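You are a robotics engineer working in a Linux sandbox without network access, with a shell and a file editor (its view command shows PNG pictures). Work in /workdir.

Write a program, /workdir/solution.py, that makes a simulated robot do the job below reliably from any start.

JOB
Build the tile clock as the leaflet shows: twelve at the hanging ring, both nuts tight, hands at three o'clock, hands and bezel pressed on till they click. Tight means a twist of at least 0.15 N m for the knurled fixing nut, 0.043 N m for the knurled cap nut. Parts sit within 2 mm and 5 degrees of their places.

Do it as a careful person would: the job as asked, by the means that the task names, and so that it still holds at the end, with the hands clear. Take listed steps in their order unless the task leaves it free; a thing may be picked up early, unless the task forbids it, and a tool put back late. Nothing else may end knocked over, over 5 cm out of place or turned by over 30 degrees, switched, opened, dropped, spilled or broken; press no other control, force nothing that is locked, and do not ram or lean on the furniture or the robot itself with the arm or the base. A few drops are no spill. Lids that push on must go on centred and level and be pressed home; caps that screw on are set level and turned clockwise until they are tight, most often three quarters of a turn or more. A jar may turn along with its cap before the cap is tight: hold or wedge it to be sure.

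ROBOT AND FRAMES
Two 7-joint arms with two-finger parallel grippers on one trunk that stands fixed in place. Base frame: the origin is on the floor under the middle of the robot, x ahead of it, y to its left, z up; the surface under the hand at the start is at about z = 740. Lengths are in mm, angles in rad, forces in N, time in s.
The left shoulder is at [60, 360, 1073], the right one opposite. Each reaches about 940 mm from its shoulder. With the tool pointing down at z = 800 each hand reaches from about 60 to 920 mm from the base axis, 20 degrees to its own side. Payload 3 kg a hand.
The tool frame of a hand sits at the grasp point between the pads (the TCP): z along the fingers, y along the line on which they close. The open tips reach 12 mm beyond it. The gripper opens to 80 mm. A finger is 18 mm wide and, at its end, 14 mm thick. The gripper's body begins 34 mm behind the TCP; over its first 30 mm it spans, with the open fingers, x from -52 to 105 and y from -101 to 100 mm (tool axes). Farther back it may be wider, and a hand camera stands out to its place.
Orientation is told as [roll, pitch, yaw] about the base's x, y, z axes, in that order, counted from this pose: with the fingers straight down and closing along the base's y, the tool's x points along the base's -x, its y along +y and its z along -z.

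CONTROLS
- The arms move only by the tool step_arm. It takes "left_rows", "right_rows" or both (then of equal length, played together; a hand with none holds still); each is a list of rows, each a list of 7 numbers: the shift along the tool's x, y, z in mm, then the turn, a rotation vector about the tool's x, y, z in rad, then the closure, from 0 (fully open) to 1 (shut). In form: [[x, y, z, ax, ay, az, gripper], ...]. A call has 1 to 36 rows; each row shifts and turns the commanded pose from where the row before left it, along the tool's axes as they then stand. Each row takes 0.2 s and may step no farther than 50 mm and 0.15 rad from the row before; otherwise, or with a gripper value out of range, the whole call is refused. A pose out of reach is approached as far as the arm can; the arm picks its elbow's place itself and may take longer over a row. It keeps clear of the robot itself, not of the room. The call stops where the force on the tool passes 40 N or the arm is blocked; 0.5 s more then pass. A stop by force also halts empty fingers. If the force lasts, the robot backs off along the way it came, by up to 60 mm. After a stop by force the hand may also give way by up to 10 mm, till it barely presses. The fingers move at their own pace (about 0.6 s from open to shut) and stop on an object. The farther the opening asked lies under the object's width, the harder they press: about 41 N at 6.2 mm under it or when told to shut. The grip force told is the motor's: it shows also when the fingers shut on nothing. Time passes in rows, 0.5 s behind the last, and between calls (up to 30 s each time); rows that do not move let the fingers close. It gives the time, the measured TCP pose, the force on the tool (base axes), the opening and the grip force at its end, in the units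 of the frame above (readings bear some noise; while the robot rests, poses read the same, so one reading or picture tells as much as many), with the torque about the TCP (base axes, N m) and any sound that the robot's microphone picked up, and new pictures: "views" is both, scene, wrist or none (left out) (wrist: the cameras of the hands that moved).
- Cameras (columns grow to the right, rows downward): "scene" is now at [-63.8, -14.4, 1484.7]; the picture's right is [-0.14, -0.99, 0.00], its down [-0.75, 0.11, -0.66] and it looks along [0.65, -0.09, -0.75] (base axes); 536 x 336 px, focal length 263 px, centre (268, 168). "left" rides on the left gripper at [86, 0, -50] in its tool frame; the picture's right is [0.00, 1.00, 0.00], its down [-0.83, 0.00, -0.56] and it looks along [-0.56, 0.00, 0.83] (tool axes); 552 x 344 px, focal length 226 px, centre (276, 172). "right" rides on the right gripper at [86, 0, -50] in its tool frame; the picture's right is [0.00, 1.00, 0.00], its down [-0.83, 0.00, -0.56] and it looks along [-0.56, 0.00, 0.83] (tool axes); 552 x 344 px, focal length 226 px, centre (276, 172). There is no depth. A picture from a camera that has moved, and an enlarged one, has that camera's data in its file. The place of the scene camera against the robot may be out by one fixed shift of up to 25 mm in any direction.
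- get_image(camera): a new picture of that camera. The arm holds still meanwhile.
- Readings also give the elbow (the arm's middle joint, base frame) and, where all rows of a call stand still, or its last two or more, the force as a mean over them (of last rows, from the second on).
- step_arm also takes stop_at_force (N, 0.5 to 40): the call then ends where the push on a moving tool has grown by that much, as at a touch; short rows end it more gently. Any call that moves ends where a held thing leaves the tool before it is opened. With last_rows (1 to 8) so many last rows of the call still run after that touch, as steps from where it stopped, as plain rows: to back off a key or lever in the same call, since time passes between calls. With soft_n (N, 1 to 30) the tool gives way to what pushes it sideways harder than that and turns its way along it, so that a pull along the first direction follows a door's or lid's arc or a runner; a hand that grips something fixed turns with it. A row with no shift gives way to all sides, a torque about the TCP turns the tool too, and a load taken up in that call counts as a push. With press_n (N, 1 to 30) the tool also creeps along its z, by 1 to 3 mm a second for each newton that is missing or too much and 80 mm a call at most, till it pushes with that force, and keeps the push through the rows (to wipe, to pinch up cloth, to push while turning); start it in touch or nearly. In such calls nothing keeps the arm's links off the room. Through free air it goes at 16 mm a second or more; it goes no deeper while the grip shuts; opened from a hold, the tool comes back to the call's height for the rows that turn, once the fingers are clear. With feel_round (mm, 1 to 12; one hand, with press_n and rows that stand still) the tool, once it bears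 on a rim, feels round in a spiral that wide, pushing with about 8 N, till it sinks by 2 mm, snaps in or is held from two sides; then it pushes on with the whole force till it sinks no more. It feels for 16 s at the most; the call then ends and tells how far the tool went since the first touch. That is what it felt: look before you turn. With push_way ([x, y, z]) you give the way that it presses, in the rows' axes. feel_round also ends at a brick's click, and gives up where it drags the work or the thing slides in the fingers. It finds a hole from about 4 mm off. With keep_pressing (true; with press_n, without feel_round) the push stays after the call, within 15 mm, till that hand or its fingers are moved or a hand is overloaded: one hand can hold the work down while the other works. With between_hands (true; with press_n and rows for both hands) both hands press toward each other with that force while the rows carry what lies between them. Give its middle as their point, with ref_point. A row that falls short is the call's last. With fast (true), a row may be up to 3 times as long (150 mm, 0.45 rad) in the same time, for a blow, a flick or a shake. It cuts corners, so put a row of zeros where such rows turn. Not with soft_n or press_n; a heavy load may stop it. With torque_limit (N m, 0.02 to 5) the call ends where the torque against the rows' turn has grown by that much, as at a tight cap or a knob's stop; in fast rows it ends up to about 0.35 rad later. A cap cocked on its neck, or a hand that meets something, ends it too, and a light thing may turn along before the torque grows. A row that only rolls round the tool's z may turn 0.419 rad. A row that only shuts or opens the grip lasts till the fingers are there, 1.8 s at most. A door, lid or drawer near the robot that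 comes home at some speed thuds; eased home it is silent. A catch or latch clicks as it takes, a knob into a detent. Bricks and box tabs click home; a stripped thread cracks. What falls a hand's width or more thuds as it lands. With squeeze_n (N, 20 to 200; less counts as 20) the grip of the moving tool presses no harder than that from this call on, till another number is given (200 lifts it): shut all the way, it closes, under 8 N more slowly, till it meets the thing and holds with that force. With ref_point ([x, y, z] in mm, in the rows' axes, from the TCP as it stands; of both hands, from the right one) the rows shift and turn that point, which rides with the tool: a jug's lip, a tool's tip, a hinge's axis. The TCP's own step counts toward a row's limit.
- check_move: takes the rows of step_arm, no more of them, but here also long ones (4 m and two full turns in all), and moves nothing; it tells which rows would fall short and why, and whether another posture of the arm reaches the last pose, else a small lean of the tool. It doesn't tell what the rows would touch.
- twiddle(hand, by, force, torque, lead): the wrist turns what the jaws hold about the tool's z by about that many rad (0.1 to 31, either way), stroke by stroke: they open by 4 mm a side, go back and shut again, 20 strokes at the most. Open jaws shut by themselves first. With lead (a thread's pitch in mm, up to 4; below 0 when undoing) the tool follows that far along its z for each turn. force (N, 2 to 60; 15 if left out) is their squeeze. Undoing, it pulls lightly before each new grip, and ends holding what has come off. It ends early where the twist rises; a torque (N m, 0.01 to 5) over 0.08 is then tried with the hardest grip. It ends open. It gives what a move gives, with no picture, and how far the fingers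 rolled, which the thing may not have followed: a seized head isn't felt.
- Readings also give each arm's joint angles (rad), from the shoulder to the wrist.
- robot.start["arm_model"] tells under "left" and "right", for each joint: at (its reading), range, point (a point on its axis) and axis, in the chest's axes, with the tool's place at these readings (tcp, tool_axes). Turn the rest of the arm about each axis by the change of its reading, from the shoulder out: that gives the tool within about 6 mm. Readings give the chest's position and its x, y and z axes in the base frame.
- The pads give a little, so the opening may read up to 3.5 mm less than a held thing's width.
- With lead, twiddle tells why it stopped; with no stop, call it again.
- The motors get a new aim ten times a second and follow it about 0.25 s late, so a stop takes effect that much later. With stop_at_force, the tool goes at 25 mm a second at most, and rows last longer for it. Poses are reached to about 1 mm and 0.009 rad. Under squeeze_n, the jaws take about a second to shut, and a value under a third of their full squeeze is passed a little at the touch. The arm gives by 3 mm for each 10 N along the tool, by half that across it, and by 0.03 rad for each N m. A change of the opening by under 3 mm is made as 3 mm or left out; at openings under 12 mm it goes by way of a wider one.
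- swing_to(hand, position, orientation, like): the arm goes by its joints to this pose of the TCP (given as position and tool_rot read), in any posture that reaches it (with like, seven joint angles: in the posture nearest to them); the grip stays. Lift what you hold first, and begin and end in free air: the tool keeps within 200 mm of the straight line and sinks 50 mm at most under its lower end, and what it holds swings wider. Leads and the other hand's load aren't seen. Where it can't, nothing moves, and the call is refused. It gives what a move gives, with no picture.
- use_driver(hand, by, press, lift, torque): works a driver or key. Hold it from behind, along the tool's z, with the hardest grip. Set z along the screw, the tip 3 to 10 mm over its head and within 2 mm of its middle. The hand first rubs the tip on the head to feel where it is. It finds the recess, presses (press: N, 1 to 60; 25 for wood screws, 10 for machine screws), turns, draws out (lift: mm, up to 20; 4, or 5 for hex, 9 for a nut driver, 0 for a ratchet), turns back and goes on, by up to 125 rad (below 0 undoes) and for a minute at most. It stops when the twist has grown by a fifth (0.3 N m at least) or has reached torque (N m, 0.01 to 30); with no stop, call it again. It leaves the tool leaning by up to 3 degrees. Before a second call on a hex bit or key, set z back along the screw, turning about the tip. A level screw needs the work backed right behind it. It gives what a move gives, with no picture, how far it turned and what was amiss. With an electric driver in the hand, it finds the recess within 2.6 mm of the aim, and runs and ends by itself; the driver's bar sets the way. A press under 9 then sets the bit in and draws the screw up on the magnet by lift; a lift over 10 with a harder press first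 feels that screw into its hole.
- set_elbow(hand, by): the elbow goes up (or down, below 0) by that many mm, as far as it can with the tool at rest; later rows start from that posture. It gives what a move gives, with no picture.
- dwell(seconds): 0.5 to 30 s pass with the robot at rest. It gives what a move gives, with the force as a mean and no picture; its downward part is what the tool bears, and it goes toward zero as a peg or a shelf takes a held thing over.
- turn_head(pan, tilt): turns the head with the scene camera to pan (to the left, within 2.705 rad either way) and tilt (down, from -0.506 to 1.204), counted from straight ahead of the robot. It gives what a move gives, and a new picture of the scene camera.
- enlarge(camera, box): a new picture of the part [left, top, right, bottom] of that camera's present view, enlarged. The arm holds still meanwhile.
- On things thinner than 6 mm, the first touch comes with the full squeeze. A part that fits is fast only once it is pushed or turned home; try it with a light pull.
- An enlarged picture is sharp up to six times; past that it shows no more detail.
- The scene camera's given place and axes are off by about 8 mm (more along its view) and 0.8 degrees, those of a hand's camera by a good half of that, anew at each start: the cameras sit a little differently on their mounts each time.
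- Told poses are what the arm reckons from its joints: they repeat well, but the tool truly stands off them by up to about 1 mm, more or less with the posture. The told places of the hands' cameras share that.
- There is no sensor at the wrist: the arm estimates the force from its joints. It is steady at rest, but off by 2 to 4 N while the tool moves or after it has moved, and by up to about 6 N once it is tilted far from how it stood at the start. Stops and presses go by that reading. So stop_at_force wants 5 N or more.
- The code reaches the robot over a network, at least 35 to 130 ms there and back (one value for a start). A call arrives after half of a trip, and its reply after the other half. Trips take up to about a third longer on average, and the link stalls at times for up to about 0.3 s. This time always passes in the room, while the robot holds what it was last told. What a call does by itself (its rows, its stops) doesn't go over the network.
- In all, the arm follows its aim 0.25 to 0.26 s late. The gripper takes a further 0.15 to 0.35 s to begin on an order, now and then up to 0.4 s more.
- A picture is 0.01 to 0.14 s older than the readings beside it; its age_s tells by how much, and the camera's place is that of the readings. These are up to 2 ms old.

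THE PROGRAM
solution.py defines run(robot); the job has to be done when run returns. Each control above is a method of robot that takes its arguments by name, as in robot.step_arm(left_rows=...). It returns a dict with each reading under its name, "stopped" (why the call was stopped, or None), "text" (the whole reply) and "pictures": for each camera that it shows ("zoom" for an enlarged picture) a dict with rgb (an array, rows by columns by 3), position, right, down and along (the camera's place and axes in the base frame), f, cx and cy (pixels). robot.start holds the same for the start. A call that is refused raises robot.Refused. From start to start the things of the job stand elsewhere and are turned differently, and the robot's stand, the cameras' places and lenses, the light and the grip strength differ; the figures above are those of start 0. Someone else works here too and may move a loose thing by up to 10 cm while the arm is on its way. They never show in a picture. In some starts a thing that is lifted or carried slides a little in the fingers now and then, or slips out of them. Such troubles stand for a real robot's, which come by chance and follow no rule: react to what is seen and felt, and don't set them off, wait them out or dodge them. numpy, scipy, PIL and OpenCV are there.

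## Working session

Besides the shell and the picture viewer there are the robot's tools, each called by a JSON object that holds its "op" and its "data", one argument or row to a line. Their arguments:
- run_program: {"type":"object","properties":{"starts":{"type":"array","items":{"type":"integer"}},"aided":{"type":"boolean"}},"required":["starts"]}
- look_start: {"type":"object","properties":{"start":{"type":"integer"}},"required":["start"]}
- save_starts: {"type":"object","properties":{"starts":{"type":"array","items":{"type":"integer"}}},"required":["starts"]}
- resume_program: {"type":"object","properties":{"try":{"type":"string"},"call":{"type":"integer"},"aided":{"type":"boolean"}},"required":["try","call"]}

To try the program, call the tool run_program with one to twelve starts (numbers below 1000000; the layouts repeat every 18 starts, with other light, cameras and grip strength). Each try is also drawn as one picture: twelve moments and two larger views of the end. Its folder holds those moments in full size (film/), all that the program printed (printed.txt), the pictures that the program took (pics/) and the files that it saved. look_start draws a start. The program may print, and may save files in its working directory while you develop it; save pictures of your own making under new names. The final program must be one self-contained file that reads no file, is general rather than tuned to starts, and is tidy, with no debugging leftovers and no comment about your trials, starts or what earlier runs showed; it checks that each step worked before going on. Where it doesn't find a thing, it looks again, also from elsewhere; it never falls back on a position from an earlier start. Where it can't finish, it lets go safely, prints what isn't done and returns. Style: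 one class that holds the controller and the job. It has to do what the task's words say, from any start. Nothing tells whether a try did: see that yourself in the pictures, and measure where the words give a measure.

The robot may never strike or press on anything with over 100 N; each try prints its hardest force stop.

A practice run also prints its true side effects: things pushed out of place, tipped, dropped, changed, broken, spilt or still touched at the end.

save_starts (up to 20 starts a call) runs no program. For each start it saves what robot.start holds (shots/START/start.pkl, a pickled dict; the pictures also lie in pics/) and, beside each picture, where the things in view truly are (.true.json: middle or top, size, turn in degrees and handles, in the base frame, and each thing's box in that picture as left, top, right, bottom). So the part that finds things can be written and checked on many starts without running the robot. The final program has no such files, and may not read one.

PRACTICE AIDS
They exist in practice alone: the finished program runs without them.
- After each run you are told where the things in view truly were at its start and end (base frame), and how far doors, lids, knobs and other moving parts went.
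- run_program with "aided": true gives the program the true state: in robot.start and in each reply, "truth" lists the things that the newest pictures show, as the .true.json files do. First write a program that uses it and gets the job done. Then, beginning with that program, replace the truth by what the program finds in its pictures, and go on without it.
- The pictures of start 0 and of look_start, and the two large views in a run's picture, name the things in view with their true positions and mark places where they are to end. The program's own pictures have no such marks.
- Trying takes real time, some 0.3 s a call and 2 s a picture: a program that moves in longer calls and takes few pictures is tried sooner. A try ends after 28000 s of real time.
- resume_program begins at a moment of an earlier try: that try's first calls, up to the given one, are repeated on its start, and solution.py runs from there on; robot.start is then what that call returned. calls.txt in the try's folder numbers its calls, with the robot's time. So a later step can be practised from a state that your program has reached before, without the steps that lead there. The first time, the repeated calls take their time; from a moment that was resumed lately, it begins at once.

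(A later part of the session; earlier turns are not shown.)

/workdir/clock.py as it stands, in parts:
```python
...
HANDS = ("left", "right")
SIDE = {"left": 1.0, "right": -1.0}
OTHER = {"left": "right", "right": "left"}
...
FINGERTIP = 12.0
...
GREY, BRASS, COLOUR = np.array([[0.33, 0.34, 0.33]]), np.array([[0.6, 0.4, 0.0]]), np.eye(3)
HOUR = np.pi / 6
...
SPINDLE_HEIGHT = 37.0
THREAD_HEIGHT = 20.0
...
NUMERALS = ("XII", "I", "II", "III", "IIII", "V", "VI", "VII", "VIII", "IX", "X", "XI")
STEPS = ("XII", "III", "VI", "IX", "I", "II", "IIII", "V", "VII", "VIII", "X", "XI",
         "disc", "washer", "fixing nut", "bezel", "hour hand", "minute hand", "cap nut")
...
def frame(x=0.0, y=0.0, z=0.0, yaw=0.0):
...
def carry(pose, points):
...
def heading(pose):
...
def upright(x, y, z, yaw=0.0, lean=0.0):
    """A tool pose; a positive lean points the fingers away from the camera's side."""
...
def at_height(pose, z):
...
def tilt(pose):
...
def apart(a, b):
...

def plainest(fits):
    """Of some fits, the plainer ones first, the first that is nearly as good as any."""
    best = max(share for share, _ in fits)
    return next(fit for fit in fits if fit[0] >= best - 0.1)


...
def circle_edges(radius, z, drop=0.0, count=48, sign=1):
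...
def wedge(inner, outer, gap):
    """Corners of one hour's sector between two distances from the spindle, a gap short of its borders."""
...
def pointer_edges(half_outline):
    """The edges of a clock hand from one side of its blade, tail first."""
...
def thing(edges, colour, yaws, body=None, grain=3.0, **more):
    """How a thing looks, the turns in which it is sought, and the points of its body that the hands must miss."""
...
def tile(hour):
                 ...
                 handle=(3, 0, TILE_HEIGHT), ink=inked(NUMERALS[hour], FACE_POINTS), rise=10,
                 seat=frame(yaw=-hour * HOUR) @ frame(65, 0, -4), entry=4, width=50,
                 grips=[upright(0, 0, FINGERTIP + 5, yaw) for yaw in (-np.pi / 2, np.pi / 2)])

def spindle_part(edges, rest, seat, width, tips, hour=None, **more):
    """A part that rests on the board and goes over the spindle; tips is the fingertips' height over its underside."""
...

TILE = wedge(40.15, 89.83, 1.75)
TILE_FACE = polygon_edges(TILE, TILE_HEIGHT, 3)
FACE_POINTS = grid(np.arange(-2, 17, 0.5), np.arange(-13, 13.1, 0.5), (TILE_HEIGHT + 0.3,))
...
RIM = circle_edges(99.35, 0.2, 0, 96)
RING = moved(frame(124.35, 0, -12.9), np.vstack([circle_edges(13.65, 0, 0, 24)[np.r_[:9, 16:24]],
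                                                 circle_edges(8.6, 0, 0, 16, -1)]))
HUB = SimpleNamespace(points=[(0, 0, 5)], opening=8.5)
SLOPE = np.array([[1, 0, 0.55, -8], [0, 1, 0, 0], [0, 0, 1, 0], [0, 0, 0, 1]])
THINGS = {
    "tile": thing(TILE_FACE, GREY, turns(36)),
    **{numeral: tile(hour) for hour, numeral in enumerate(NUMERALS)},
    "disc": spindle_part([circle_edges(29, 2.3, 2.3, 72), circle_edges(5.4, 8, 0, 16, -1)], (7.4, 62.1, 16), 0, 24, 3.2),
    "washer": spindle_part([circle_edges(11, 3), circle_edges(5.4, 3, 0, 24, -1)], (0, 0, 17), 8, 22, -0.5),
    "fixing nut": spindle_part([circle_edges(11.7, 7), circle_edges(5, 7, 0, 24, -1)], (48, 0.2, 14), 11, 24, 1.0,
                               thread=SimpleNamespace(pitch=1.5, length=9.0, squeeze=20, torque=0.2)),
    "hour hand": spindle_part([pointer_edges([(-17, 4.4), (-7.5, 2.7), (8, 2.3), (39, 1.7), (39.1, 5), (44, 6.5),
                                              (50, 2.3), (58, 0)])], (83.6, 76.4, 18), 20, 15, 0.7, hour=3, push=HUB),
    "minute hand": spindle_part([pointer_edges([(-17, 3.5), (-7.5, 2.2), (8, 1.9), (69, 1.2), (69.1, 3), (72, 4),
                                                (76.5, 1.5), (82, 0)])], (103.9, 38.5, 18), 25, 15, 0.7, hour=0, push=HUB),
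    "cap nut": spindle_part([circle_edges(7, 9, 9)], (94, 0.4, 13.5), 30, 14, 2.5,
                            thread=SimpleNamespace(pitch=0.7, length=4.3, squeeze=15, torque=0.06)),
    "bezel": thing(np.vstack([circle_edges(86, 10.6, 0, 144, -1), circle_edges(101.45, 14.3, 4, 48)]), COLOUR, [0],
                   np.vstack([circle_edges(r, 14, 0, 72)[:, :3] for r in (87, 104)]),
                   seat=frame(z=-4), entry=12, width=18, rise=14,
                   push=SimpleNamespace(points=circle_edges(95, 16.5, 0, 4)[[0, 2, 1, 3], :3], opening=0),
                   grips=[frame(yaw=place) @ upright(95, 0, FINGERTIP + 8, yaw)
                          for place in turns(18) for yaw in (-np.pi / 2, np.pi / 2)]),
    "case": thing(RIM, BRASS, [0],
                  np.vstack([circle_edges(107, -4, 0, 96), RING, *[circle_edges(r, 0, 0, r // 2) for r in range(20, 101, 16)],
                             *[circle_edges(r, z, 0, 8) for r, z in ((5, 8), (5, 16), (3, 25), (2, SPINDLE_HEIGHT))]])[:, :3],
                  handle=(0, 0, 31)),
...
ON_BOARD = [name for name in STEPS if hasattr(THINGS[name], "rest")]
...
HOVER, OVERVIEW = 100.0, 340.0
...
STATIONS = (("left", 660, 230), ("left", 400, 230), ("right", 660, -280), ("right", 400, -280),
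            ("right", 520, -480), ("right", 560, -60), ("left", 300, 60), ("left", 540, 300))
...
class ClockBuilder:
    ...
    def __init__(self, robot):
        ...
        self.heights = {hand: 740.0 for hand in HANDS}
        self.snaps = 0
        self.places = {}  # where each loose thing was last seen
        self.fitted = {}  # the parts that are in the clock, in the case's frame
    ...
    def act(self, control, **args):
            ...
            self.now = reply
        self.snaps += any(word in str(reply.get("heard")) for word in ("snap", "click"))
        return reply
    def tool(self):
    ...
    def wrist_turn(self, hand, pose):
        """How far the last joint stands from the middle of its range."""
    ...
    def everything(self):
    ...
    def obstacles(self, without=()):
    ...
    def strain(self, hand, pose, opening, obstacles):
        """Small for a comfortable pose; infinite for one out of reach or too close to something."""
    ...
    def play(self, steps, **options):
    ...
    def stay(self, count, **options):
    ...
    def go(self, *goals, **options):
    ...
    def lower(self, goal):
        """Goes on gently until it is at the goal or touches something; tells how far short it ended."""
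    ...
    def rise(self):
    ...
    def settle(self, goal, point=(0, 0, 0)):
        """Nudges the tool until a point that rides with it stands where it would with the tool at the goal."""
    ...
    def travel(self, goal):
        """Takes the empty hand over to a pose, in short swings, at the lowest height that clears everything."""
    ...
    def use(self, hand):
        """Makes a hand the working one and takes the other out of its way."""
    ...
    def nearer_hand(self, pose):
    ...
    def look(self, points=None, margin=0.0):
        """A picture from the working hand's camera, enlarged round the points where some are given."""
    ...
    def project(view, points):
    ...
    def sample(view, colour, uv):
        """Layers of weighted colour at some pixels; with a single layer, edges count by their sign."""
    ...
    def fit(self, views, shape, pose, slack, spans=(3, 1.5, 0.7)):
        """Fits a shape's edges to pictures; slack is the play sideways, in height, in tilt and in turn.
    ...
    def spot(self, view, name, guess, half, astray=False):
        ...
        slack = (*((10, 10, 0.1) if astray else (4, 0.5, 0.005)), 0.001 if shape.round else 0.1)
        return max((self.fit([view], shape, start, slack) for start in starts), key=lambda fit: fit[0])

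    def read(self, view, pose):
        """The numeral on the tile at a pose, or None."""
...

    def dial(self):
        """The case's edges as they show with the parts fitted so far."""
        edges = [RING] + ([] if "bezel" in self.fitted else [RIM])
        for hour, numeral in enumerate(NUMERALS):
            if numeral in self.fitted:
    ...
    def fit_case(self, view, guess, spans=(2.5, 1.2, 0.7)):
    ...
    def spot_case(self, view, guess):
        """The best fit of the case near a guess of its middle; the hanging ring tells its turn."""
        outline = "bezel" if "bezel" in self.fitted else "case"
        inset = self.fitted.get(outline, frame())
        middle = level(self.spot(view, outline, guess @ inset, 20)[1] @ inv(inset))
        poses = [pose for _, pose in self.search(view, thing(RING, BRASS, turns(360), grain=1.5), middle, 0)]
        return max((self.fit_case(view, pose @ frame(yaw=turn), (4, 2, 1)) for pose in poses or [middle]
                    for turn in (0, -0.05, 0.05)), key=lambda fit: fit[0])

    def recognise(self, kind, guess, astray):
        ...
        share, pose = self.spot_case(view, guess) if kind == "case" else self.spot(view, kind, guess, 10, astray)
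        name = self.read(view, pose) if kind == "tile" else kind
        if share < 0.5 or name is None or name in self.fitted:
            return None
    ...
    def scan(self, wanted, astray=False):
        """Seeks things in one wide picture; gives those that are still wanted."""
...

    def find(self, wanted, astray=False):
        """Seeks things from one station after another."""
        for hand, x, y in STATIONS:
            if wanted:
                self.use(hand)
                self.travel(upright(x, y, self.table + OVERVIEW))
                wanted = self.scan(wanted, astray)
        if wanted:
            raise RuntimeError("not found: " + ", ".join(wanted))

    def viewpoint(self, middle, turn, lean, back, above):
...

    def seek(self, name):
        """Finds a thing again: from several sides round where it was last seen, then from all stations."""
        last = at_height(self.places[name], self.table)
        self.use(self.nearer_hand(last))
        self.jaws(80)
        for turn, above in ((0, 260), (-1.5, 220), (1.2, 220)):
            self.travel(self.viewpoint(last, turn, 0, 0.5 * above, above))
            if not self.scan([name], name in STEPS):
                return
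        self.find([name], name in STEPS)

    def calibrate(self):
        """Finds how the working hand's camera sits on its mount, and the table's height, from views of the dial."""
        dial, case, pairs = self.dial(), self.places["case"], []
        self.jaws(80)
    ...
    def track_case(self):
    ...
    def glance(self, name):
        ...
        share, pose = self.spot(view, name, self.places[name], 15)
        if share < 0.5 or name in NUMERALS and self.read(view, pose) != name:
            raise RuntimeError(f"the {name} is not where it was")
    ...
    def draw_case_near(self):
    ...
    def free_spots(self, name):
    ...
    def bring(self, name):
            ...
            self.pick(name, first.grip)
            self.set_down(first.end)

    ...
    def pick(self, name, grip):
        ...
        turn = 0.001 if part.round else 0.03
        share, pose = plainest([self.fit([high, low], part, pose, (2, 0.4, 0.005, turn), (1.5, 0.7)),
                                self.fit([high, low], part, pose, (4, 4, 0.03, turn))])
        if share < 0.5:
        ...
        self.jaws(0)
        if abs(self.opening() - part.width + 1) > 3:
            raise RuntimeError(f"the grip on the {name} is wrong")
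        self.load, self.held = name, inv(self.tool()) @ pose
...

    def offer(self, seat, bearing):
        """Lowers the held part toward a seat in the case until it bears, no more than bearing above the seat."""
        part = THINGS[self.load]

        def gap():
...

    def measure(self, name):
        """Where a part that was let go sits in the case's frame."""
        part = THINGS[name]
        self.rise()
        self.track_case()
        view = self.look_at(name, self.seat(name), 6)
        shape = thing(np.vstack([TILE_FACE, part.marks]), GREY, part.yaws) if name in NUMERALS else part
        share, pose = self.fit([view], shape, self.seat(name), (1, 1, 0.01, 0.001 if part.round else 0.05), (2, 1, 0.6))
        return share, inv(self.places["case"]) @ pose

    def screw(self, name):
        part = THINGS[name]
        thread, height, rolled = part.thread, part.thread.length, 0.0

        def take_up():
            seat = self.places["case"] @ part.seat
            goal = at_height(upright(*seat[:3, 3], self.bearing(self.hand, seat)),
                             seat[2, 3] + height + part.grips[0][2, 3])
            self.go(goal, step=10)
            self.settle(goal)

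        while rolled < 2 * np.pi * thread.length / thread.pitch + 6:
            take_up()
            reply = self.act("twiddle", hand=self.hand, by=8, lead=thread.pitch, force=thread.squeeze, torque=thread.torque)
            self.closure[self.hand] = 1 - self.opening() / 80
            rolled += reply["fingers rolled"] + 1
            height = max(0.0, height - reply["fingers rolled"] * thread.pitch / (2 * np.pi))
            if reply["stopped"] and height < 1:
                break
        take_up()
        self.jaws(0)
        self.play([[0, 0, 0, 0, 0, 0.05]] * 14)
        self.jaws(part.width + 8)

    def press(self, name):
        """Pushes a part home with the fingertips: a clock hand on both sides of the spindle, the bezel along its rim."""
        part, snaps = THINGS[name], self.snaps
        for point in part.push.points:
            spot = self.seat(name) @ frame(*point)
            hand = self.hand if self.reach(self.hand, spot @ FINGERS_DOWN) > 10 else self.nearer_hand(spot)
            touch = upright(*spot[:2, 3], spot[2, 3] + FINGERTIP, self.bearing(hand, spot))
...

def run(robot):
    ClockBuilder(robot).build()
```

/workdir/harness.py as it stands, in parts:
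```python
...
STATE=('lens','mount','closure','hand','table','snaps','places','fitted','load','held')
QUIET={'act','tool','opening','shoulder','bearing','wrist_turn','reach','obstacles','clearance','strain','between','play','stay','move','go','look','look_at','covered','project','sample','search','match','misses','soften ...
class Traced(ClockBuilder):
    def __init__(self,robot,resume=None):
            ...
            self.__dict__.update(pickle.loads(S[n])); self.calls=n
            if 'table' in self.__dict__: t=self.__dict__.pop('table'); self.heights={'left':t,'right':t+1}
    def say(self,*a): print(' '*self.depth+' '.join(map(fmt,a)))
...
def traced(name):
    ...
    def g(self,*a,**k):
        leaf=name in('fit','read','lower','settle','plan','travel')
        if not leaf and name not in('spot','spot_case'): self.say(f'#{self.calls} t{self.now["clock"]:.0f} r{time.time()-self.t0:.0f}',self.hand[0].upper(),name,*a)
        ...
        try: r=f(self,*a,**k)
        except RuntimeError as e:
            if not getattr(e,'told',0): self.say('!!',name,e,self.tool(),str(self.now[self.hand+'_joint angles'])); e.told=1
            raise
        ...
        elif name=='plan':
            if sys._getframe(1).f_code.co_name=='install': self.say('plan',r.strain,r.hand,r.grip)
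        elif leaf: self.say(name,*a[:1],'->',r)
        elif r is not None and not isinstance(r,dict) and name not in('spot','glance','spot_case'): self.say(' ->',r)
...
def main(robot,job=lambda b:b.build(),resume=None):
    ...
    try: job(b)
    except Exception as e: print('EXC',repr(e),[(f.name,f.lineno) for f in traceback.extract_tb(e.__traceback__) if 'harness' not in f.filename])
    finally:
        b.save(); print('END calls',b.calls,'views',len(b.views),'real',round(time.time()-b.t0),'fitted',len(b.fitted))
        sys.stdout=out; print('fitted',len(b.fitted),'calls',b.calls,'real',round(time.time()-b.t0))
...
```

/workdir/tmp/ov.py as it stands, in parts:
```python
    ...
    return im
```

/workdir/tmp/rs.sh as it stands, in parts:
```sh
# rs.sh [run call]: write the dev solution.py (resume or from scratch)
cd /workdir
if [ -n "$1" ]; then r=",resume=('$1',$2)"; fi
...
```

```bash
cd /workdir; cp clock.py tmp/clock_v4.py; cat > tmp/e.py <<'EOF'
import sys; sys.path.insert(0,'/workdir')
from edit import *
sub('''HUB = SimpleNamespace(points=[(0, 0, 5)], opening=8.5)
''','')
sub('''seat=frame(yaw=-hour * HOUR) @ frame(65, 0, -4), entry=4, width=50,''','''seat=frame(yaw=-hour * HOUR) @ frame(65, 0, -4), entry=4, catch=0, width=50,''')
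s=open(P).read()
a=s.index('def spindle_part('); b=s.index('TILE = wedge(')
s=s[:a]+'''def spindle_part(edges, rest, seat, catch, width, tips, hour=None, **more):
    """A part that rests on the board and goes over the spindle, where it catches some way above its seat.

    tips is the fingertips' height over its underside.
    """
    top = THREAD_HEIGHT if seat < THREAD_HEIGHT else SPINDLE_HEIGHT
    return thing(np.vstack(edges), COLOUR, [0] if hour is None else turns(90), grain=1.2, rest=frame(*rest),
                 seat=frame(z=seat, yaw=-(hour or 0) * HOUR), entry=top - seat, catch=catch, width=width, rise=16,
                 grips=[upright(0, 0, FINGERTIP + tips, yaw) for yaw in turns(12 if hour is None else 2)], **more)


def tint(radius, z, least, most):
    """A circle on a part's top, and the range of its colour from blue (-1) to brass (1)."""
    return SimpleNamespace(points=circle_edges(radius, z)[:, :3], least=least, most=most)


'''+s[b:]
a=s.index('    "disc": spindle_part('); b=s.index('    "case": thing(')
s=s[:a]+'''    "disc": spindle_part([circle_edges(29, 2.3, 2.3, 72), circle_edges(5.4, 8, 0, 16, -1)],
                         (7.4, 62.1, 16), 0, 0, 24, 3.2, tint=tint(20, 2.3, -1, 0)),
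    "washer": spindle_part([circle_edges(11, 3), circle_edges(5.4, 3, 0, 24, -1)],
                           (0, 0, 17), 8, 0, 22, -0.5, tint=tint(8.2, 3, -0.13, 0.17)),
    "fixing nut": spindle_part([circle_edges(11.7, 7), circle_edges(5, 7, 0, 24, -1)],
                               (48, 0.2, 14), 11, 9, 24, 1.0, tint=tint(8.5, 7, 0.1, 1),
                               thread=SimpleNamespace(pitch=1.5, squeeze=20, torque=0.2, last_squeeze=40)),
    "hour hand": spindle_part([pointer_edges([(-17, 4.4), (-7.5, 2.7), (8, 2.3), (39, 1.7), (39.1, 5), (44, 6.5),
                                              (50, 2.3), (58, 0)])], (83.6, 76.4, 18), 20, 1, 15, 0.7, hour=3, top=5),
    "minute hand": spindle_part([pointer_edges([(-17, 3.5), (-7.5, 2.2), (8, 1.9), (69, 1.2), (69.1, 3), (72, 4),
                                                (76.5, 1.5), (82, 0)])], (103.9, 38.5, 18), 25, 1, 15, 0.7, hour=0, top=5),
    "cap nut": spindle_part([circle_edges(7, 9, 9)], (94, 0.4, 13.5), 30, 4.3, 14, 2.5, tint=tint(4, 11, 0.1, 1),
                            thread=SimpleNamespace(pitch=0.7, squeeze=15, torque=0.06, last_squeeze=28)),
    "bezel": thing(np.vstack([circle_edges(86, 10.6, 0, 144, -1), circle_edges(101.45, 14.3, 4, 48)]), COLOUR, [0],
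                   np.vstack([circle_edges(r, 14, 0, 72)[:, :3] for r in (87, 104)]),
                   seat=frame(z=-4), entry=12, catch=1.2, width=18, rise=14, top=17,
                   grips=[frame(yaw=place) @ upright(95, 0, FINGERTIP + 8, yaw)
                          for place in turns(18) for yaw in (-np.pi / 2, np.pi / 2)]),
'''+s[b:]
open(P,'w').write(s)
sub('''        self.snaps = 0
''','''        self.snapped = False  # whether the part in work has been heard to snap home
''')
sub('''self.snaps += any(''','''self.snapped |= any(''')
method('jaws','''
    def jaws(self, opening, squeeze=200):
        self.closure[self.hand] = float(np.clip(1 - opening / 80, 0, 1))
        self.stay(2, squeeze_n=squeeze)
''')
method('read','''
    def identify(self, view, kind, pose):
        """The name of the thing at a pose, or None: a tile goes by its numeral, a round part by its colour."""
        if kind in ("tile", *NUMERALS):
            face = self.sample(view, GREY, self.project(view, carry(pose, FACE_POINTS)))[0]
            if np.isnan(face).any() or face.std() < 3:
                return None
            likeness = {numeral: -np.corrcoef(face, THINGS[numeral].ink)[0, 1] for numeral in NUMERALS}
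            numeral = max(likeness, key=likeness.get)
            return numeral if likeness[numeral] > 0.7 else None
        if hasattr(THINGS[kind], "tint"):
            expected = THINGS[kind].tint
            red, _, blue = self.sample(view, COLOUR, self.project(view, carry(pose, expected.points)))
            shades = ((red - blue) / (red + blue + 1))[red < 245]
            if len(shades) > 10 and not expected.least < np.median(shades) < expected.most:
                return None
        return kind
''')
sub('''        name = self.read(view, pose) if kind == "tile" else kind
''','''        name = self.identify(view, kind, pose)
''')
sub('''if share < 0.5 or name in NUMERALS and self.read(view, pose) != name:''','''if share < 0.5 or self.identify(view, name, pose) != name:''')
sub('''    def dial(self):
        """The case's edges as they show with the parts fitted so far."""
        edges = [RING] + ([] if "bezel" in self.fitted else [RIM])
''','''    def bezel_is_on(self):
        places = self.everything()
        return "bezel" in places and "case" in places and apart(places["bezel"], places["case"]) < 10

    def dial(self):
        """The case's edges as they show with the parts fitted so far."""
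        edges = [RING] + ([] if self.bezel_is_on() else [RIM])
''')
sub('''        outline = "bezel" if "bezel" in self.fitted else "case"
        inset = self.fitted.get(outline, frame())
''','''        outline, inset = ("bezel", THINGS["bezel"].seat) if self.bezel_is_on() else ("case", frame())
''')
method('find','''
    def find(self, wanted, astray=False):
        """Seeks things from one station after another; gives those that were not found."""
        for hand, x, y in STATIONS:
            if wanted:
                self.use(hand)
                self.travel(upright(x, y, self.table + OVERVIEW))
                wanted = self.scan(wanted, astray)
        return wanted
''')
method('seek','''
    def seek(self, name):
        """Finds a thing afresh: from several sides round where it was last seen, then from all stations."""
        if name in self.places:
            last = at_height(self.places[name], self.table)
            self.use(self.nearer_hand(last))
            self.jaws(80)
            for turn, above in ((0, 260), (-1.5, 220), (1.2, 220)):
                self.travel(self.viewpoint(last, turn, 0, 0.5 * above, above))
                if not self.scan([name], name in STEPS):
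                    return
        if self.find([name], name in STEPS):
            raise RuntimeError(f"the {name} is nowhere to be seen")
''')
sub('''    def offer(self, seat, bearing):
        """Lowers the held part toward a seat in the case until it bears, no more than bearing above the seat."""
        part = THINGS[self.load]
''','''    def offer(self, seat):
        """Lowers the held part toward a seat in the case until it bears there or on its catch."""
        part = THINGS[self.load]
        bearing = part.catch + (5 if self.load == "bezel" else 1.7)
''')
s=open(P).read()
a=s.index('    def measure(self, name):'); b=s.index('def run(robot)')
s=s[:a]+'''    def measure(self, name):
        """Looks for a part on its seat or above it; tells whether it shows there, and notes its pose."""
        part = THINGS[name]
        self.rise()
        self.track_case()
        seat, lifts = self.seat(name), np.arange(0, part.entry + 1, 3)
        view = self.look(np.vstack([carry(frame(z=lift) @ seat, part.edges[:, :3]) for lift in lifts]), 6)
        shape = thing(np.vstack([TILE_FACE, part.marks]), GREY, part.yaws) if name in NUMERALS else part
        slack = (0.4, 2, 0.01) if name in ON_BOARD else (1, 1, 0.02)
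        fits = [self.fit([view], shape, frame(z=lift) @ seat, (*slack, 0.001 if part.round else 0.05), (2, 1, 0.6))
                for lift in lifts]
        share, pose = plainest([(share * (self.identify(view, name, pose) == name), pose) for share, pose in fits])
        if share > 0.35:
            self.places[name] = pose
        return share > 0.35

    def sits(self, name, height):
        """Whether a part was last seen true to its seat, and no higher above it than given."""
        off = inv(self.seat(name)) @ self.places[name]
        return (apart(off, frame()) < 1.8 and -3 < off[2, 3] < height + 1.8 and tilt(off) < 0.04
                and (THINGS[name].round or abs(heading(off)) < 0.05))

    def confirm(self, name, height):
        if not (self.measure(name) and self.sits(name, height)):
            raise RuntimeError(f"the {name} does not sit right")

    def screw(self, name):
        """Runs a nut down its thread, then turns it on with a firm grip until the fingers slip."""
        part, thread = THINGS[name], THINGS[name].thread
        height = np.clip(self.places[name][2, 3] - self.seat(name)[2, 3] + 1, 0, part.catch)
        remaining = 2 * np.pi * height / thread.pitch

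        def take_up():
            seat = frame(z=max(remaining, 0) * thread.pitch / (2 * np.pi)) @ self.seat(name)
            goal = upright(*seat[:2, 3], seat[2, 3] + part.grips[0][2, 3], self.bearing(self.hand, seat))
            if self.tool()[2, 3] > goal[2, 3] + 20:
                self.travel(at_height(goal, self.table + HOVER))
                self.lower(goal)
            self.go(goal, step=10)
            self.settle(goal)

        self.jaws(part.width + 10)
        for _ in range(10):
            take_up()
            reply = self.act("twiddle", hand=self.hand, by=7.4, lead=thread.pitch, force=thread.squeeze, torque=thread.torque)
            self.closure[self.hand] = 1 - self.opening() / 80
            remaining -= reply["fingers rolled"]
            if remaining < (2 * np.pi if reply["stopped"] else -2 * np.pi):
                break
        remaining = 0
        take_up()
        self.jaws(0, thread.last_squeeze)
        gripped = self.holds(name)
        self.play([[0, 0, 0, 0, 0, 0.06]] * 20)
        self.jaws(part.width + 10)
        if not gripped:
            raise RuntimeError(f"the fingers missed the {name}")

    def touches(self, name):
        """Where and how wide the fingertips bear on a part to push it straight down: on both sides of the spindle."""
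        top = frame(*carry(self.seat(name), (0, 0, THINGS[name].top + FINGERTIP)))
        if name != "bezel":
            return {self.hand: top @ upright(0, 0, 0, heading(self.seat(name) @ self.grip_for(name)))}, 8.5
        around = self.obstacles([name, "case", *self.fitted])
        pairs = [{hand: top @ frame(yaw=yaw) @ upright(0, 95 * SIDE[hand], 0, -SIDE[hand] * np.pi / 2) for hand in HANDS}
                 for yaw in np.linspace(-0.5, 0.5, 11)]
        return min(pairs, key=lambda pair: sum(self.strain(hand, pair[hand], 0, around) for hand in HANDS)), 0

    def grip_for(self, name):
        return min(THINGS[name].grips, key=lambda grip: abs(self.wrist_turn(self.hand, self.seat(name) @ grip)))

    def press(self, name):
        """Pushes a part down harder and harder until it snaps home."""
        touches, opening = self.touches(name)
        for self.hand in sorted(touches, key=lambda hand: hand != self.hand):
            touch = touches[self.hand]
            clear = frame(z=THINGS[name].entry + 2) @ touch
            self.jaws(opening)
            self.travel(at_height(touch, self.table + HOVER))
            self.lower(clear)
            self.settle(clear)
            self.lower(touch)
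        for force in (12, 18, 24, 30):
            if not self.snapped:
                self.act("step_arm", press_n=force, **{hand + "_rows": [[0] * 6 + [self.closure[hand]]] * 6 for hand in touches})
        self.rise()
        self.use(self.hand)
        if not self.snapped:
            raise RuntimeError(f"the {name} has not snapped home")

    def fetch(self, name):
        """Takes a part to its seat and lets it go there."""
        self.draw_case_near()
        for _ in range(3):
            plan = self.plan(name, self.places[name], self.seat(name))
            if plan.strain < np.inf:
                break
            self.bring(name)
        else:
            raise RuntimeError(f"no hand can both take and fit the {name}")
        seat = inv(self.places["case"]) @ plan.end
        self.use(plan.hand)
        self.pick(name, plan.grip)
        self.offer(seat)
        self.release()

    def install(self, name):
        part = THINGS[name]
        if not self.sits(name, part.catch):
            self.fetch(name)
            self.confirm(name, part.catch)
        if hasattr(part, "thread"):
            self.screw(name)
        elif part.catch and not self.snapped:
            self.press(name)
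        if part.catch:
            self.confirm(name, 0)
        self.fitted[name] = inv(self.places["case"]) @ self.places.pop(name)

    # ---------------------------------------------------------------- the job

    def let_go(self):
        """Frees the working hand, setting down what it still holds, and lifts both hands."""
        self.stay(4)
        if self.load and self.opening() > 3:
            spot = min(self.free_spots(self.load), key=lambda spot: apart(spot, self.tool()))
            self.set_down(frame(*spot[:3, 3], heading(self.tool() @ self.held)))
        elif self.load:
            self.places[self.load], self.load = self.tool() @ self.held, None
        self.jaws(min(self.opening() + 7, 80))
        for self.hand in (OTHER[self.hand], self.hand):
            self.rise()

    def recover(self, name):
        """After a mishap: finds the case and the part afresh."""
        self.let_go()
        if name in ON_BOARD:
            self.seek("board")
        self.seek("case")
        if name in self.places and apart(self.places[name], self.seat(name)) < 20:
            self.travel(self.viewpoint(self.seat(name), 0, 0, 90, 130))
            if self.measure(name):
                return
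        self.seek(name)

    def survey(self):
        if "case" in self.find(["case", "leaflet"]):
            raise RuntimeError("the case is nowhere to be seen")
        for hand in HANDS[::-1]:
            self.use(hand)
            self.calibrate()
        self.find(["leaflet", "wall", "board", "bezel", *NUMERALS])
        self.surveyed = True

    def complete(self, name):
        """Tries a step until it is done, six times at the most; tells whether it is."""
        self.snapped = False
        for attempt in range(6):
            try:
                if not self.surveyed:
                    self.survey()
                if attempt or name not in self.places:
                    self.recover(name)
                self.install(name)
                return True
            except Exception as trouble:
                print(f"{name}: {trouble}")
        return False

    def withdraw(self):
        for step in (self.let_go, self.park, lambda: self.use(self.hand)):
            try:
                step()
            except Exception as trouble:
                print(f"withdrawing: {trouble}")

    def build(self):
        for name in STEPS:
            if name not in self.fitted and not self.complete(name):
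                break
        self.withdraw()
        undone = [name for name in STEPS if name not in self.fitted]
        print("Not done: " + ", ".join(undone) if undone else "The clock is built.")


'''+s[b:]
open(P,'w').write(s)
sub('''        self.snapped = False  # whether''','''        self.surveyed = False
        self.snapped = False  # whether''')
sub('''        if abs(self.opening() - part.width + 1) > 3:
            raise RuntimeError(f"the grip on''','''        if not self.holds(name):
            raise RuntimeError(f"the grip on''')
sub('''        if abs(self.opening() - part.width + 1) > 3:
            raise RuntimeError(f"the {self.load} is out''','''        if not self.holds(self.load):
            raise RuntimeError(f"the {self.load} is out''')
after('set_down','''
    def holds(self, name):
        return abs(self.opening() - THINGS[name].width + 1) < 3
''')
EOF
python3 tmp/e.py
python3 - <<'EOF'
s=open('/workdir/harness.py').read()
s=s.replace("'nearer_hand'}","'nearer_hand','bezel_is_on','holds','grip_for','touches','complete'}").replace("'fit','read','lower'","'fit','identify','sits','lower'")
s=s.replace("            if 'table' in self.__dict__:","            self.surveyed='board' in self.places\n            if 'table' in self.__dict__:")
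s=s.replace("""        except RuntimeError as e:
            if not getattr(e,'told',0): self.say('!!',name,e,self.tool(),str(self.now[self.hand+'_joint angles'])); e.told=1""","""        except Exception as e:
            if not getattr(e,'told',0):
                self.say('!!',name,e,self.tool(),str(self.now[self.hand+'_joint angles']),'' if type(e) is RuntimeError else 'BUG? '+repr(e)+str([(f.name,f.lineno) for f in traceback.extract_tb(e.__traceback__)][-4:])); e.told=1""")
s=s.replace("if sys._getframe(1).f_code.co_name=='install'","if sys._getframe(1).f_code.co_name=='fetch'")
s=s.replace("        elif leaf: self.say(name,*a[:1],'->',r)","        elif name=='sits': self.say('sits',a[0],r,inv(self.seat(a[0]))@self.places[a[0]])\n        elif name=='identify':\n            if sys._getframe(1).f_code.co_name!='measure': self.say(name,a[0],r)\n        elif leaf: self.say(name,*a[:1],'->',r)")
open('/workdir/harness.py','w').write(s)
EOF
bash tmp/rs.sh 031 412; grep -n 'read(' clock.py
```

```text
(no output)
```

{"op": "resume_program", "data": {
  "try": "031_start1",
  "call": 412
}}

```text
start 1: the program ran to its end; ended at 1144 s after 252 calls; force stops 0; side effects: none; picture: runs/039_start1/film.png
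truly, at the start (base frame, mm): round walnut clock case middle [646.0, -73.0, 770.0], turned -83.0 degrees; hour one tile middle [466.0, -128.0, 745.0], turned -72.0 degrees; hour two tile middle [447.0, -288.0, 745.0], turned -82.0 degrees; hour three tile middle [634.0, 131.0, 745.0], turned -96.0 degrees; hour four tile middle [650.0, -244.0, 745.0], turned -111.0 degrees; hour five tile middle [774.0, -377.0, 745.0], turned 84.0 degrees; hour six tile middle [723.0, 102.0, 745.0], turned -56.0 degrees; hour seven tile middle [741.0, -245.0, 745.0], turned -84.0 degrees; hour eight tile middle [781.0, 213.0, 745.0], turned -91.0 degrees; hour nine tile middle [643.0, -359.0, 745.0], turned 162.0 degrees; hour ten tile middle [462.0, 197.0, 745.0], turned -158.0 degrees; hour eleven tile middle [448.0, 40.0, 745.0], turned -88.0 degrees; hour twelve tile middle [595.0, 216.0, 745.0], turned -12.0 degrees; blue centre disc middle [513.0, 378.0, 760.0], turned -79.0 degrees; thick steel washer middle [517.0, 315.0, 758.0], turned -79.0 degrees; knurled fixing nut middle [564.0, 325.0, 757.0], turned -79.0 degrees
truly, at the end (base frame, mm): round walnut clock case middle [644.0, -75.0, 770.0], turned -83.0 degrees; hour one tile middle [688.0, -102.0, 765.0], turned -113.0 degrees; hour two tile middle [667.0, -128.0, 765.0], turned -143.0 degrees; hour three tile middle [636.0, -141.0, 765.0], turned -173.0 degrees; hour four tile middle [603.0, -136.0, 765.0], turned 157.0 degrees; hour five tile middle [577.0, -116.0, 765.0], turned 127.0 degrees; hour six tile middle [564.0, -85.0, 765.0], turned 97.0 degrees; hour seven tile middle [568.0, -51.0, 765.0], turned 67.0 degrees; hour eight tile middle [589.0, -25.0, 765.0], turned 37.0 degrees; hour nine tile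 middle [620.0, -12.0, 765.0], turned 7.0 degrees; hour ten tile middle [653.0, -17.0, 765.0], turned -23.0 degrees; hour eleven tile middle [680.0, -38.0, 765.0], turned -53.0 degrees; hour twelve tile middle [692.0, -69.0, 765.0], turned -83.0 degrees; blue centre disc middle [628.0, -77.0, 768.0], turned -148.0 degrees; knurled fixing nut middle [628.0, -77.0, 778.0], turned -96.0 degrees; short spade hand middle [631.0, -97.0, 786.0], turned -83.0 degrees
fitted 19 calls 664 real 572
```

```bash
cd /workdir; cat > tmp/lg.sh <<'EOF'
# brief log: lg.sh [run prefix] [width]
for d in $(ls -d /workdir/runs/${1}* | tail -${3:-1}); do echo "== $d"
grep -E 'EXC|mount|install|step_arm|twiddle|sits|!!|Error|END|slide |recover|set_down|^[a-zA-Z]' $d/log.txt | grep -v 'recognise\|as much as was asked.*heard None' | awk '/sits/{if(p!~/install/)print; p=$0; next}{print; p=$0}' | sed -e 's/| heard None *$//' -e "s/step_arm {'stop_at_force': 7}/stop/" -e 's/row [0-9]* (\(left\|right\) hand): //' -e 's/^ *//' -e "s/twiddle {.*}/twiddle/" -e 's/ F \[[^]]*\]//' | cut -c1-${2:-150} | awk '/^sits/{printf " %s",$0; next} {printf "\n%s",$0}'; echo; done
EOF
bash tmp/lg.sh 039 170
```

```text
== /workdir/runs/039_start1

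#412 t551 r0 L install washer sits washer True (-0.9 -0.0 -1.3|0.0|0.1 -0.0)
#433 t579 r26 L install fixing nut sits fixing nut True (-0.1 -0.3 8.3|0.0|0.4 -0.1)
#466 twiddle (628.7 -77.1 796.0|-101.6|-0.2 -0.1) w 35.70 | None | heard None 7.40
#468 twiddle (628.7 -76.6 793.7|-101.5|-0.1 0.0) w 35.70 | None | heard None 7.40
#471 twiddle (628.8 -76.3 793.2|-101.8|-0.4 0.3) w 35.70 | None | heard None 7.40
#477 twiddle (628.8 -76.4 790.6|-101.7|-0.1 -0.3) w 35.70 | None | heard None 7.40
#482 twiddle (628.5 -77.3 788.7|-101.5|-0.6 0.1) w 35.70 | None | heard None 7.40
#484 twiddle (628.6 -76.8 789.4|134.6|-0.0 0.3) w 35.70 | None | heard None 7.40 sits fixing nut True (-0.4 0.0 -0.4|0.0|0.2 -0.2)
#493 t835 r290 L install bezel sits bezel True (-0.3 0.1 1.6|0.0|-0.4 0.7)
#538 step_arm {'press_n': 12} (619.2 18.9 789.0|-84.5|0.1 -0.2) w 0.00 | None | heard snap  sits bezel True (-0.2 0.3 0.6|0.0|0.3 -0.0)
#546 t904 r347 L install hour hand sits hour hand True (0.2 0.1 1.9|-0.2|-0.0 -0.5)
#577 step_arm {'press_n': 12} (628.3 -77.3 802.3|-83.0|0.1 -0.0) w 7.50 | None 
#578 step_arm {'press_n': 18} (628.3 -77.3 802.2|-83.0|0.1 -0.0) w 7.50 | None 
#579 step_arm {'press_n': 24} (628.8 -77.9 801.1|-83.0|0.1 -0.1) w 7.80 | None | heard snap  sits hour hand True (0.2 0.1 -0.4|-0.4|-0.0 -0.3)
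#583 t951 r388 L install minute hand sits minute hand True (-0.0 0.2 1.2|-0.9|-0.0 0.1)
#609 step_arm {'press_n': 12} (629.6 -77.5 807.9|7.5|-0.3 -0.4) w 9.50 | None 
#610 step_arm {'press_n': 18} (629.9 -77.9 806.8|7.6|-0.3 -0.5) w 9.90 | None | heard snap  sits minute hand True (-0.0 0.2 0.6|-0.8|-0.0 -0.7)
#614 t991 r423 L install cap nut sits cap nut True (0.1 0.2 0.6|0.0|-0.0 0.0)
#641 twiddle (628.4 -76.1 809.3|-102.2|-0.5 0.3) w 22.40 | None | heard None 7.40
#644 twiddle (628.4 -76.0 808.7|-101.5|-0.2 -0.1) w 21.80 | None | heard None 7.40
#649 twiddle (628.0 -77.1 807.3|-101.8|-0.1 -0.3) w 22.40 | None | heard None 7.40 sits cap nut True (-0.4 -0.3 1.1|0.0|0.1 -0.1)
The clock is built.
END calls 664 views 46 real 572 fitted 19
```

View /workdir/runs/039_start1/film.png

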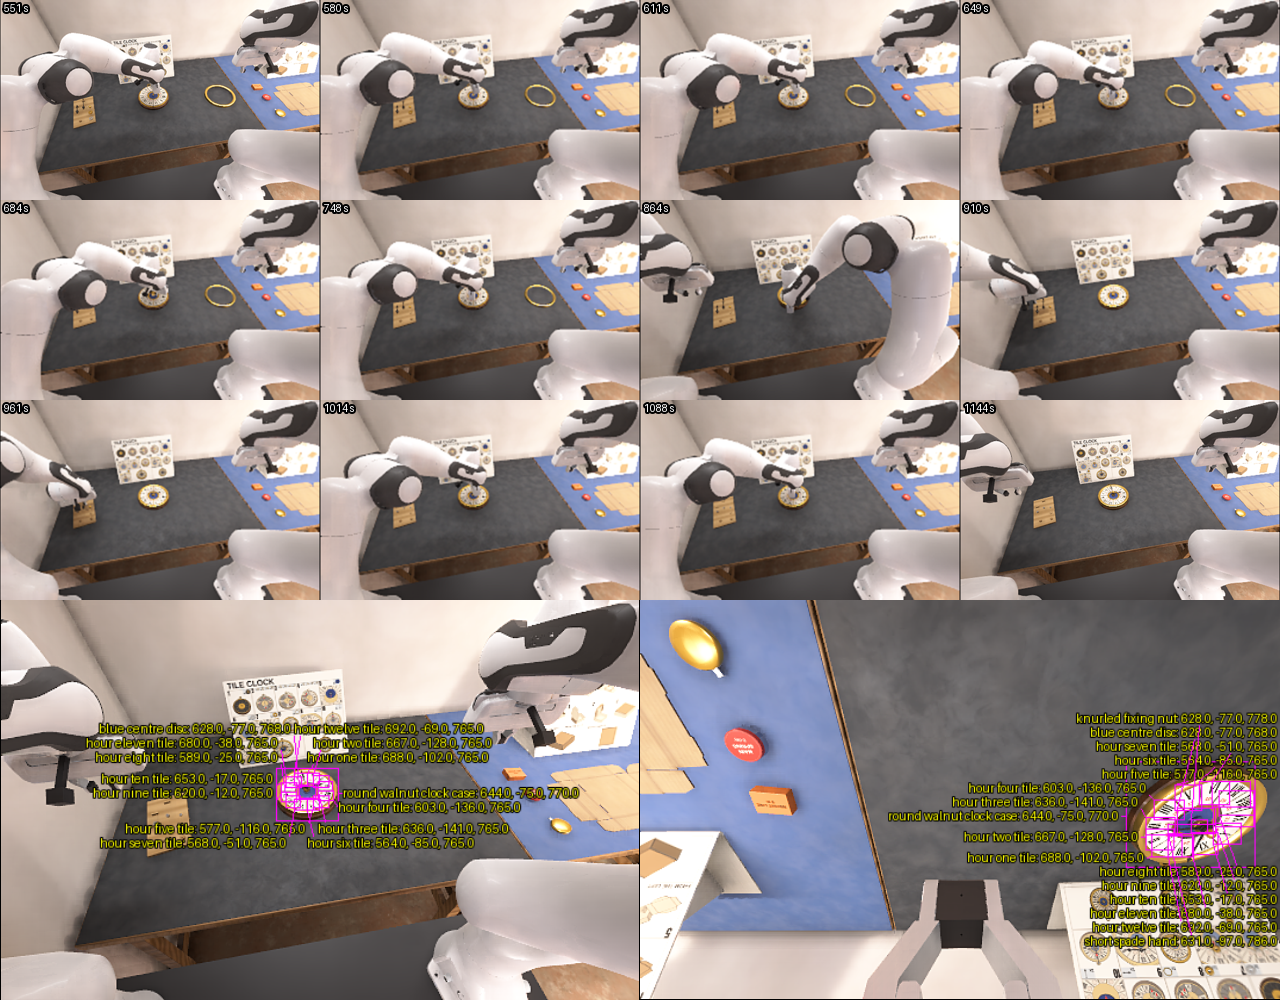

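```bash
cd /workdir; bash tmp/seg.sh 039 614 670 150 | grep 'fit \[\|measure\|screw'; cat > tmp/t1.py <<'EOF'
import sys; sys.path.insert(0,'/workdir/tmp')
from ov import *
V,S=load('039')
ids=[38,39,41,43,45]
show('/workdir/tmp/a.png',np.vstack([hcat([V[i]['rgb'] for i in ids[:3]]),hcat([V[i]['rgb'] for i in ids[3:]+[44]])]))
EOF
python3 tmp/t1.py
```

```text
fit [v38] cap nut 0.88 (608.9 333.1 754.3|11.6|0.2 -0.1)
fit [v38] cap nut 0.88 (608.9 333.1 754.3|11.6|-0.0 -0.0)
fit [v38] cap nut 0.19 (607.2 346.6 754.7|11.6|-0.0 -0.0)
fit [v38 v39] cap nut 0.71 (608.9 332.9 754.3|11.6|0.1 -0.1)
fit [v38 v39] cap nut 0.65 (608.9 332.8 754.2|11.6|-0.9 -0.1)
fit [v40] shape 0.69 (628.2 -76.9 764.4|7.4|0.0 -0.0)
fit [v41] cap nut 0.77 (627.9 -77.2 811.4|6.8|-0.2 -0.1)
fit [v41] cap nut 0.43 (627.8 -77.1 807.7|6.8|-0.2 -0.1)
fit [v41] cap nut 0.35 (628.1 -77.2 804.2|6.8|-0.2 -0.0)
#633 t1019 r443 L measure cap nut
fit [v42] shape 0.71 (628.0 -77.0 764.4|7.4|0.0 -0.0)
fit [v43] cap nut 0.69 (628.0 -76.8 795.0|7.4|-0.0 0.0)
fit [v43] cap nut 0.77 (628.1 -77.4 798.7|7.4|0.1 -0.1)
fit [v43] cap nut 0.73 (628.0 -77.3 798.8|7.4|0.1 -0.1)
#636 t1020 r445 L screw cap nut
#655 t1133 r566 L measure cap nut
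fit [v44] shape 0.76 (627.9 -77.1 764.0|7.5|0.0 -0.0)
fit [v45] cap nut 0.85 (627.6 -77.4 795.2|7.5|0.1 -0.1)
fit [v45] cap nut 0.81 (627.7 -77.3 795.3|7.5|0.1 -0.1)
fit [v45] cap nut 0.25 (627.7 -76.9 799.9|7.5|-0.0 -0.0)
```

View /workdir/tmp/a.png

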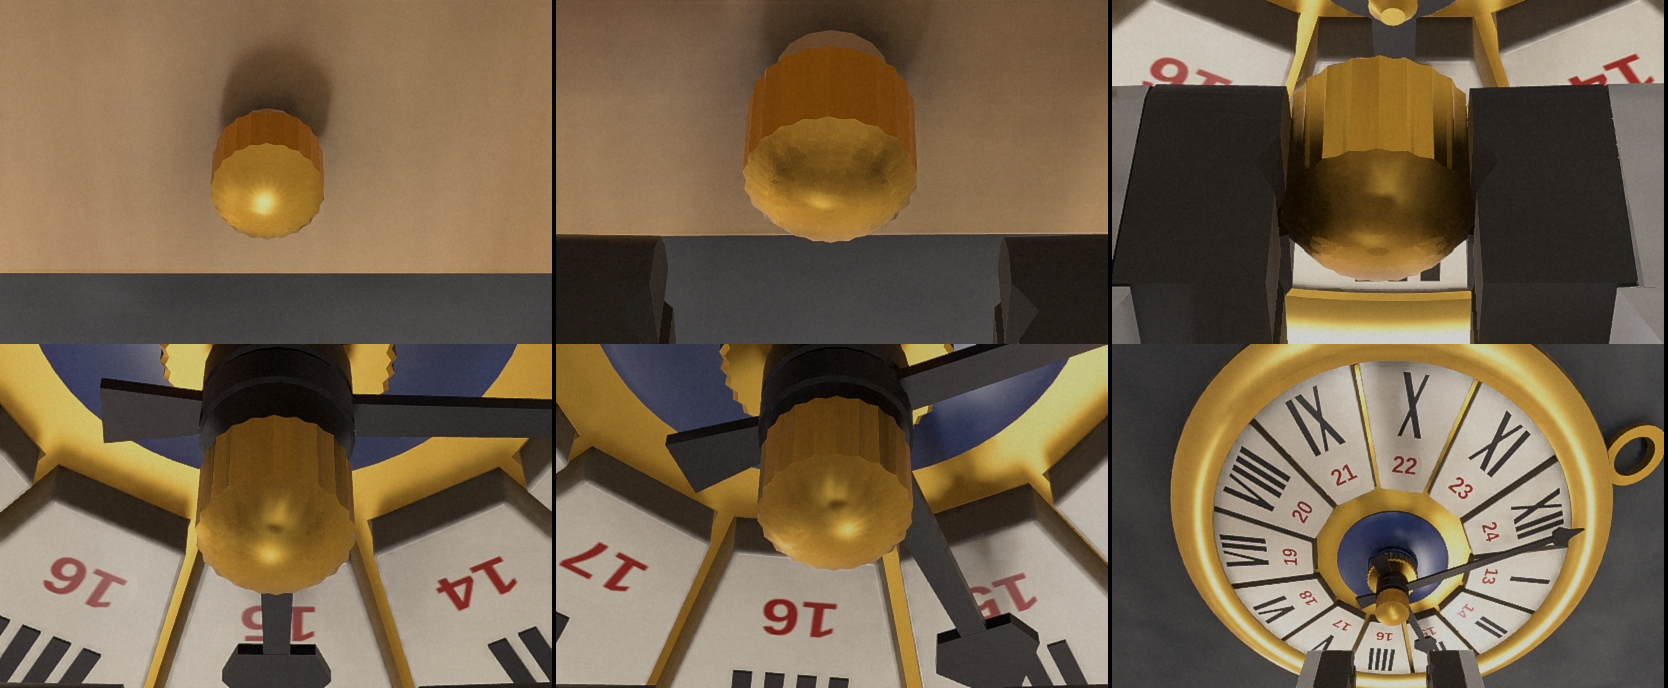

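```bash
cd /workdir; cat > tmp/e.py <<'EOF'
import sys; sys.path.insert(0,'/workdir')
from edit import *
sub('''        share, pose = plainest([(share * (self.identify(view, name, pose) == name), pose) for share, pose in fits])
''','''        share, pose = surest([(share * (self.identify(view, name, pose) == name), pose) for share, pose in fits])
''')
sub('''def plainest(fits):
    """Of some fits, the plainer ones first, the first that is nearly as good as any."""
    best = max(share for share, _ in fits)
    return next(fit for fit in fits if fit[0] >= best - 0.1)
''','''def surest(fits, margin=0.0):
    """Of some fits, each a share of agreeing edges and a pose, the first that is within a margin of the best."""
    fits = list(fits)
    best = max(share for share, _ in fits)
    return next(fit for fit in fits if fit[0] >= best - margin)
''')
sub('''plainest([self.fit([high, low], part, pose, (2, 0.4, 0.005, turn), (1.5, 0.7)),
                                self.fit([high, low], part, pose, (4, 4, 0.03, turn))])''','''surest([self.fit([high, low], part, pose, (2, 0.4, 0.005, turn), (1.5, 0.7)),
                              self.fit([high, low], part, pose, (4, 4, 0.03, turn))], 0.1)''')
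sub('plainest(fits)','surest(fits, 0.1)')
sub('''max((self.fit([view], shape, start, slack) for start in starts), key=lambda fit: fit[0])''','''surest(self.fit([view], shape, start, slack) for start in starts)''')
sub('''max((self.fit_case(view, pose @ frame(yaw=turn), (4, 2, 1)) for pose in poses or [middle]
                    for turn in (0, -0.05, 0.05)), key=lambda fit: fit[0])''','''surest(self.fit_case(view, pose @ frame(yaw=turn), (4, 2, 1))
                      for pose in poses or [middle] for turn in (0, -0.05, 0.05))''')
sub('torque=0.2, last','torque=0.15, last')
method('screw','''
    def screw(self, name):
        """Runs a nut down the whole of its thread, then turns it on with a firm grip until the fingers slip on it."""
        part, thread, seat = THINGS[name], THINGS[name].thread, self.seat(name)
        lead, start = thread.pitch / (2 * np.pi), min(self.places[name][2, 3] - seat[2, 3], part.catch)

        def take_up(height):
            yaw = self.bearing(self.hand, seat) - SIDE[self.hand] * np.pi / 4 + 1.2
            goal = upright(*seat[:2, 3], seat[2, 3] + max(height, 0) + part.grips[0][2, 3], yaw)
            if self.tool()[2, 3] > goal[2, 3] + 20:
                self.travel(at_height(goal, self.table + HOVER))
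                self.lower(goal)
            self.go(goal, step=10)
            self.settle(goal)

        self.jaws(part.width + 10)
        rolled = 0.0
        for _ in range(8):
            take_up(start - lead * rolled)
            reply = self.act("twiddle", hand=self.hand, by=7.4, lead=thread.pitch, force=thread.squeeze, torque=thread.torque)
            self.closure[self.hand] = 1 - self.opening() / 80
            rolled += reply["fingers rolled"]
            if reply["stopped"] and rolled > part.catch / lead - 2:
                break
        take_up(0)
        self.jaws(0, thread.last_squeeze)
        gripped = self.holds(name)
        self.play([[0, 0, 0, 0, 0, 0.08]] * 32)
        self.jaws(part.width + 10)
        if not gripped or rolled < part.catch / lead - 2 and start > part.catch - 1:
            raise RuntimeError(f"the {name} has not run down its thread")
''')
EOF
python3 tmp/e.py; bash tmp/rs.sh
```

```text
(no output)
```

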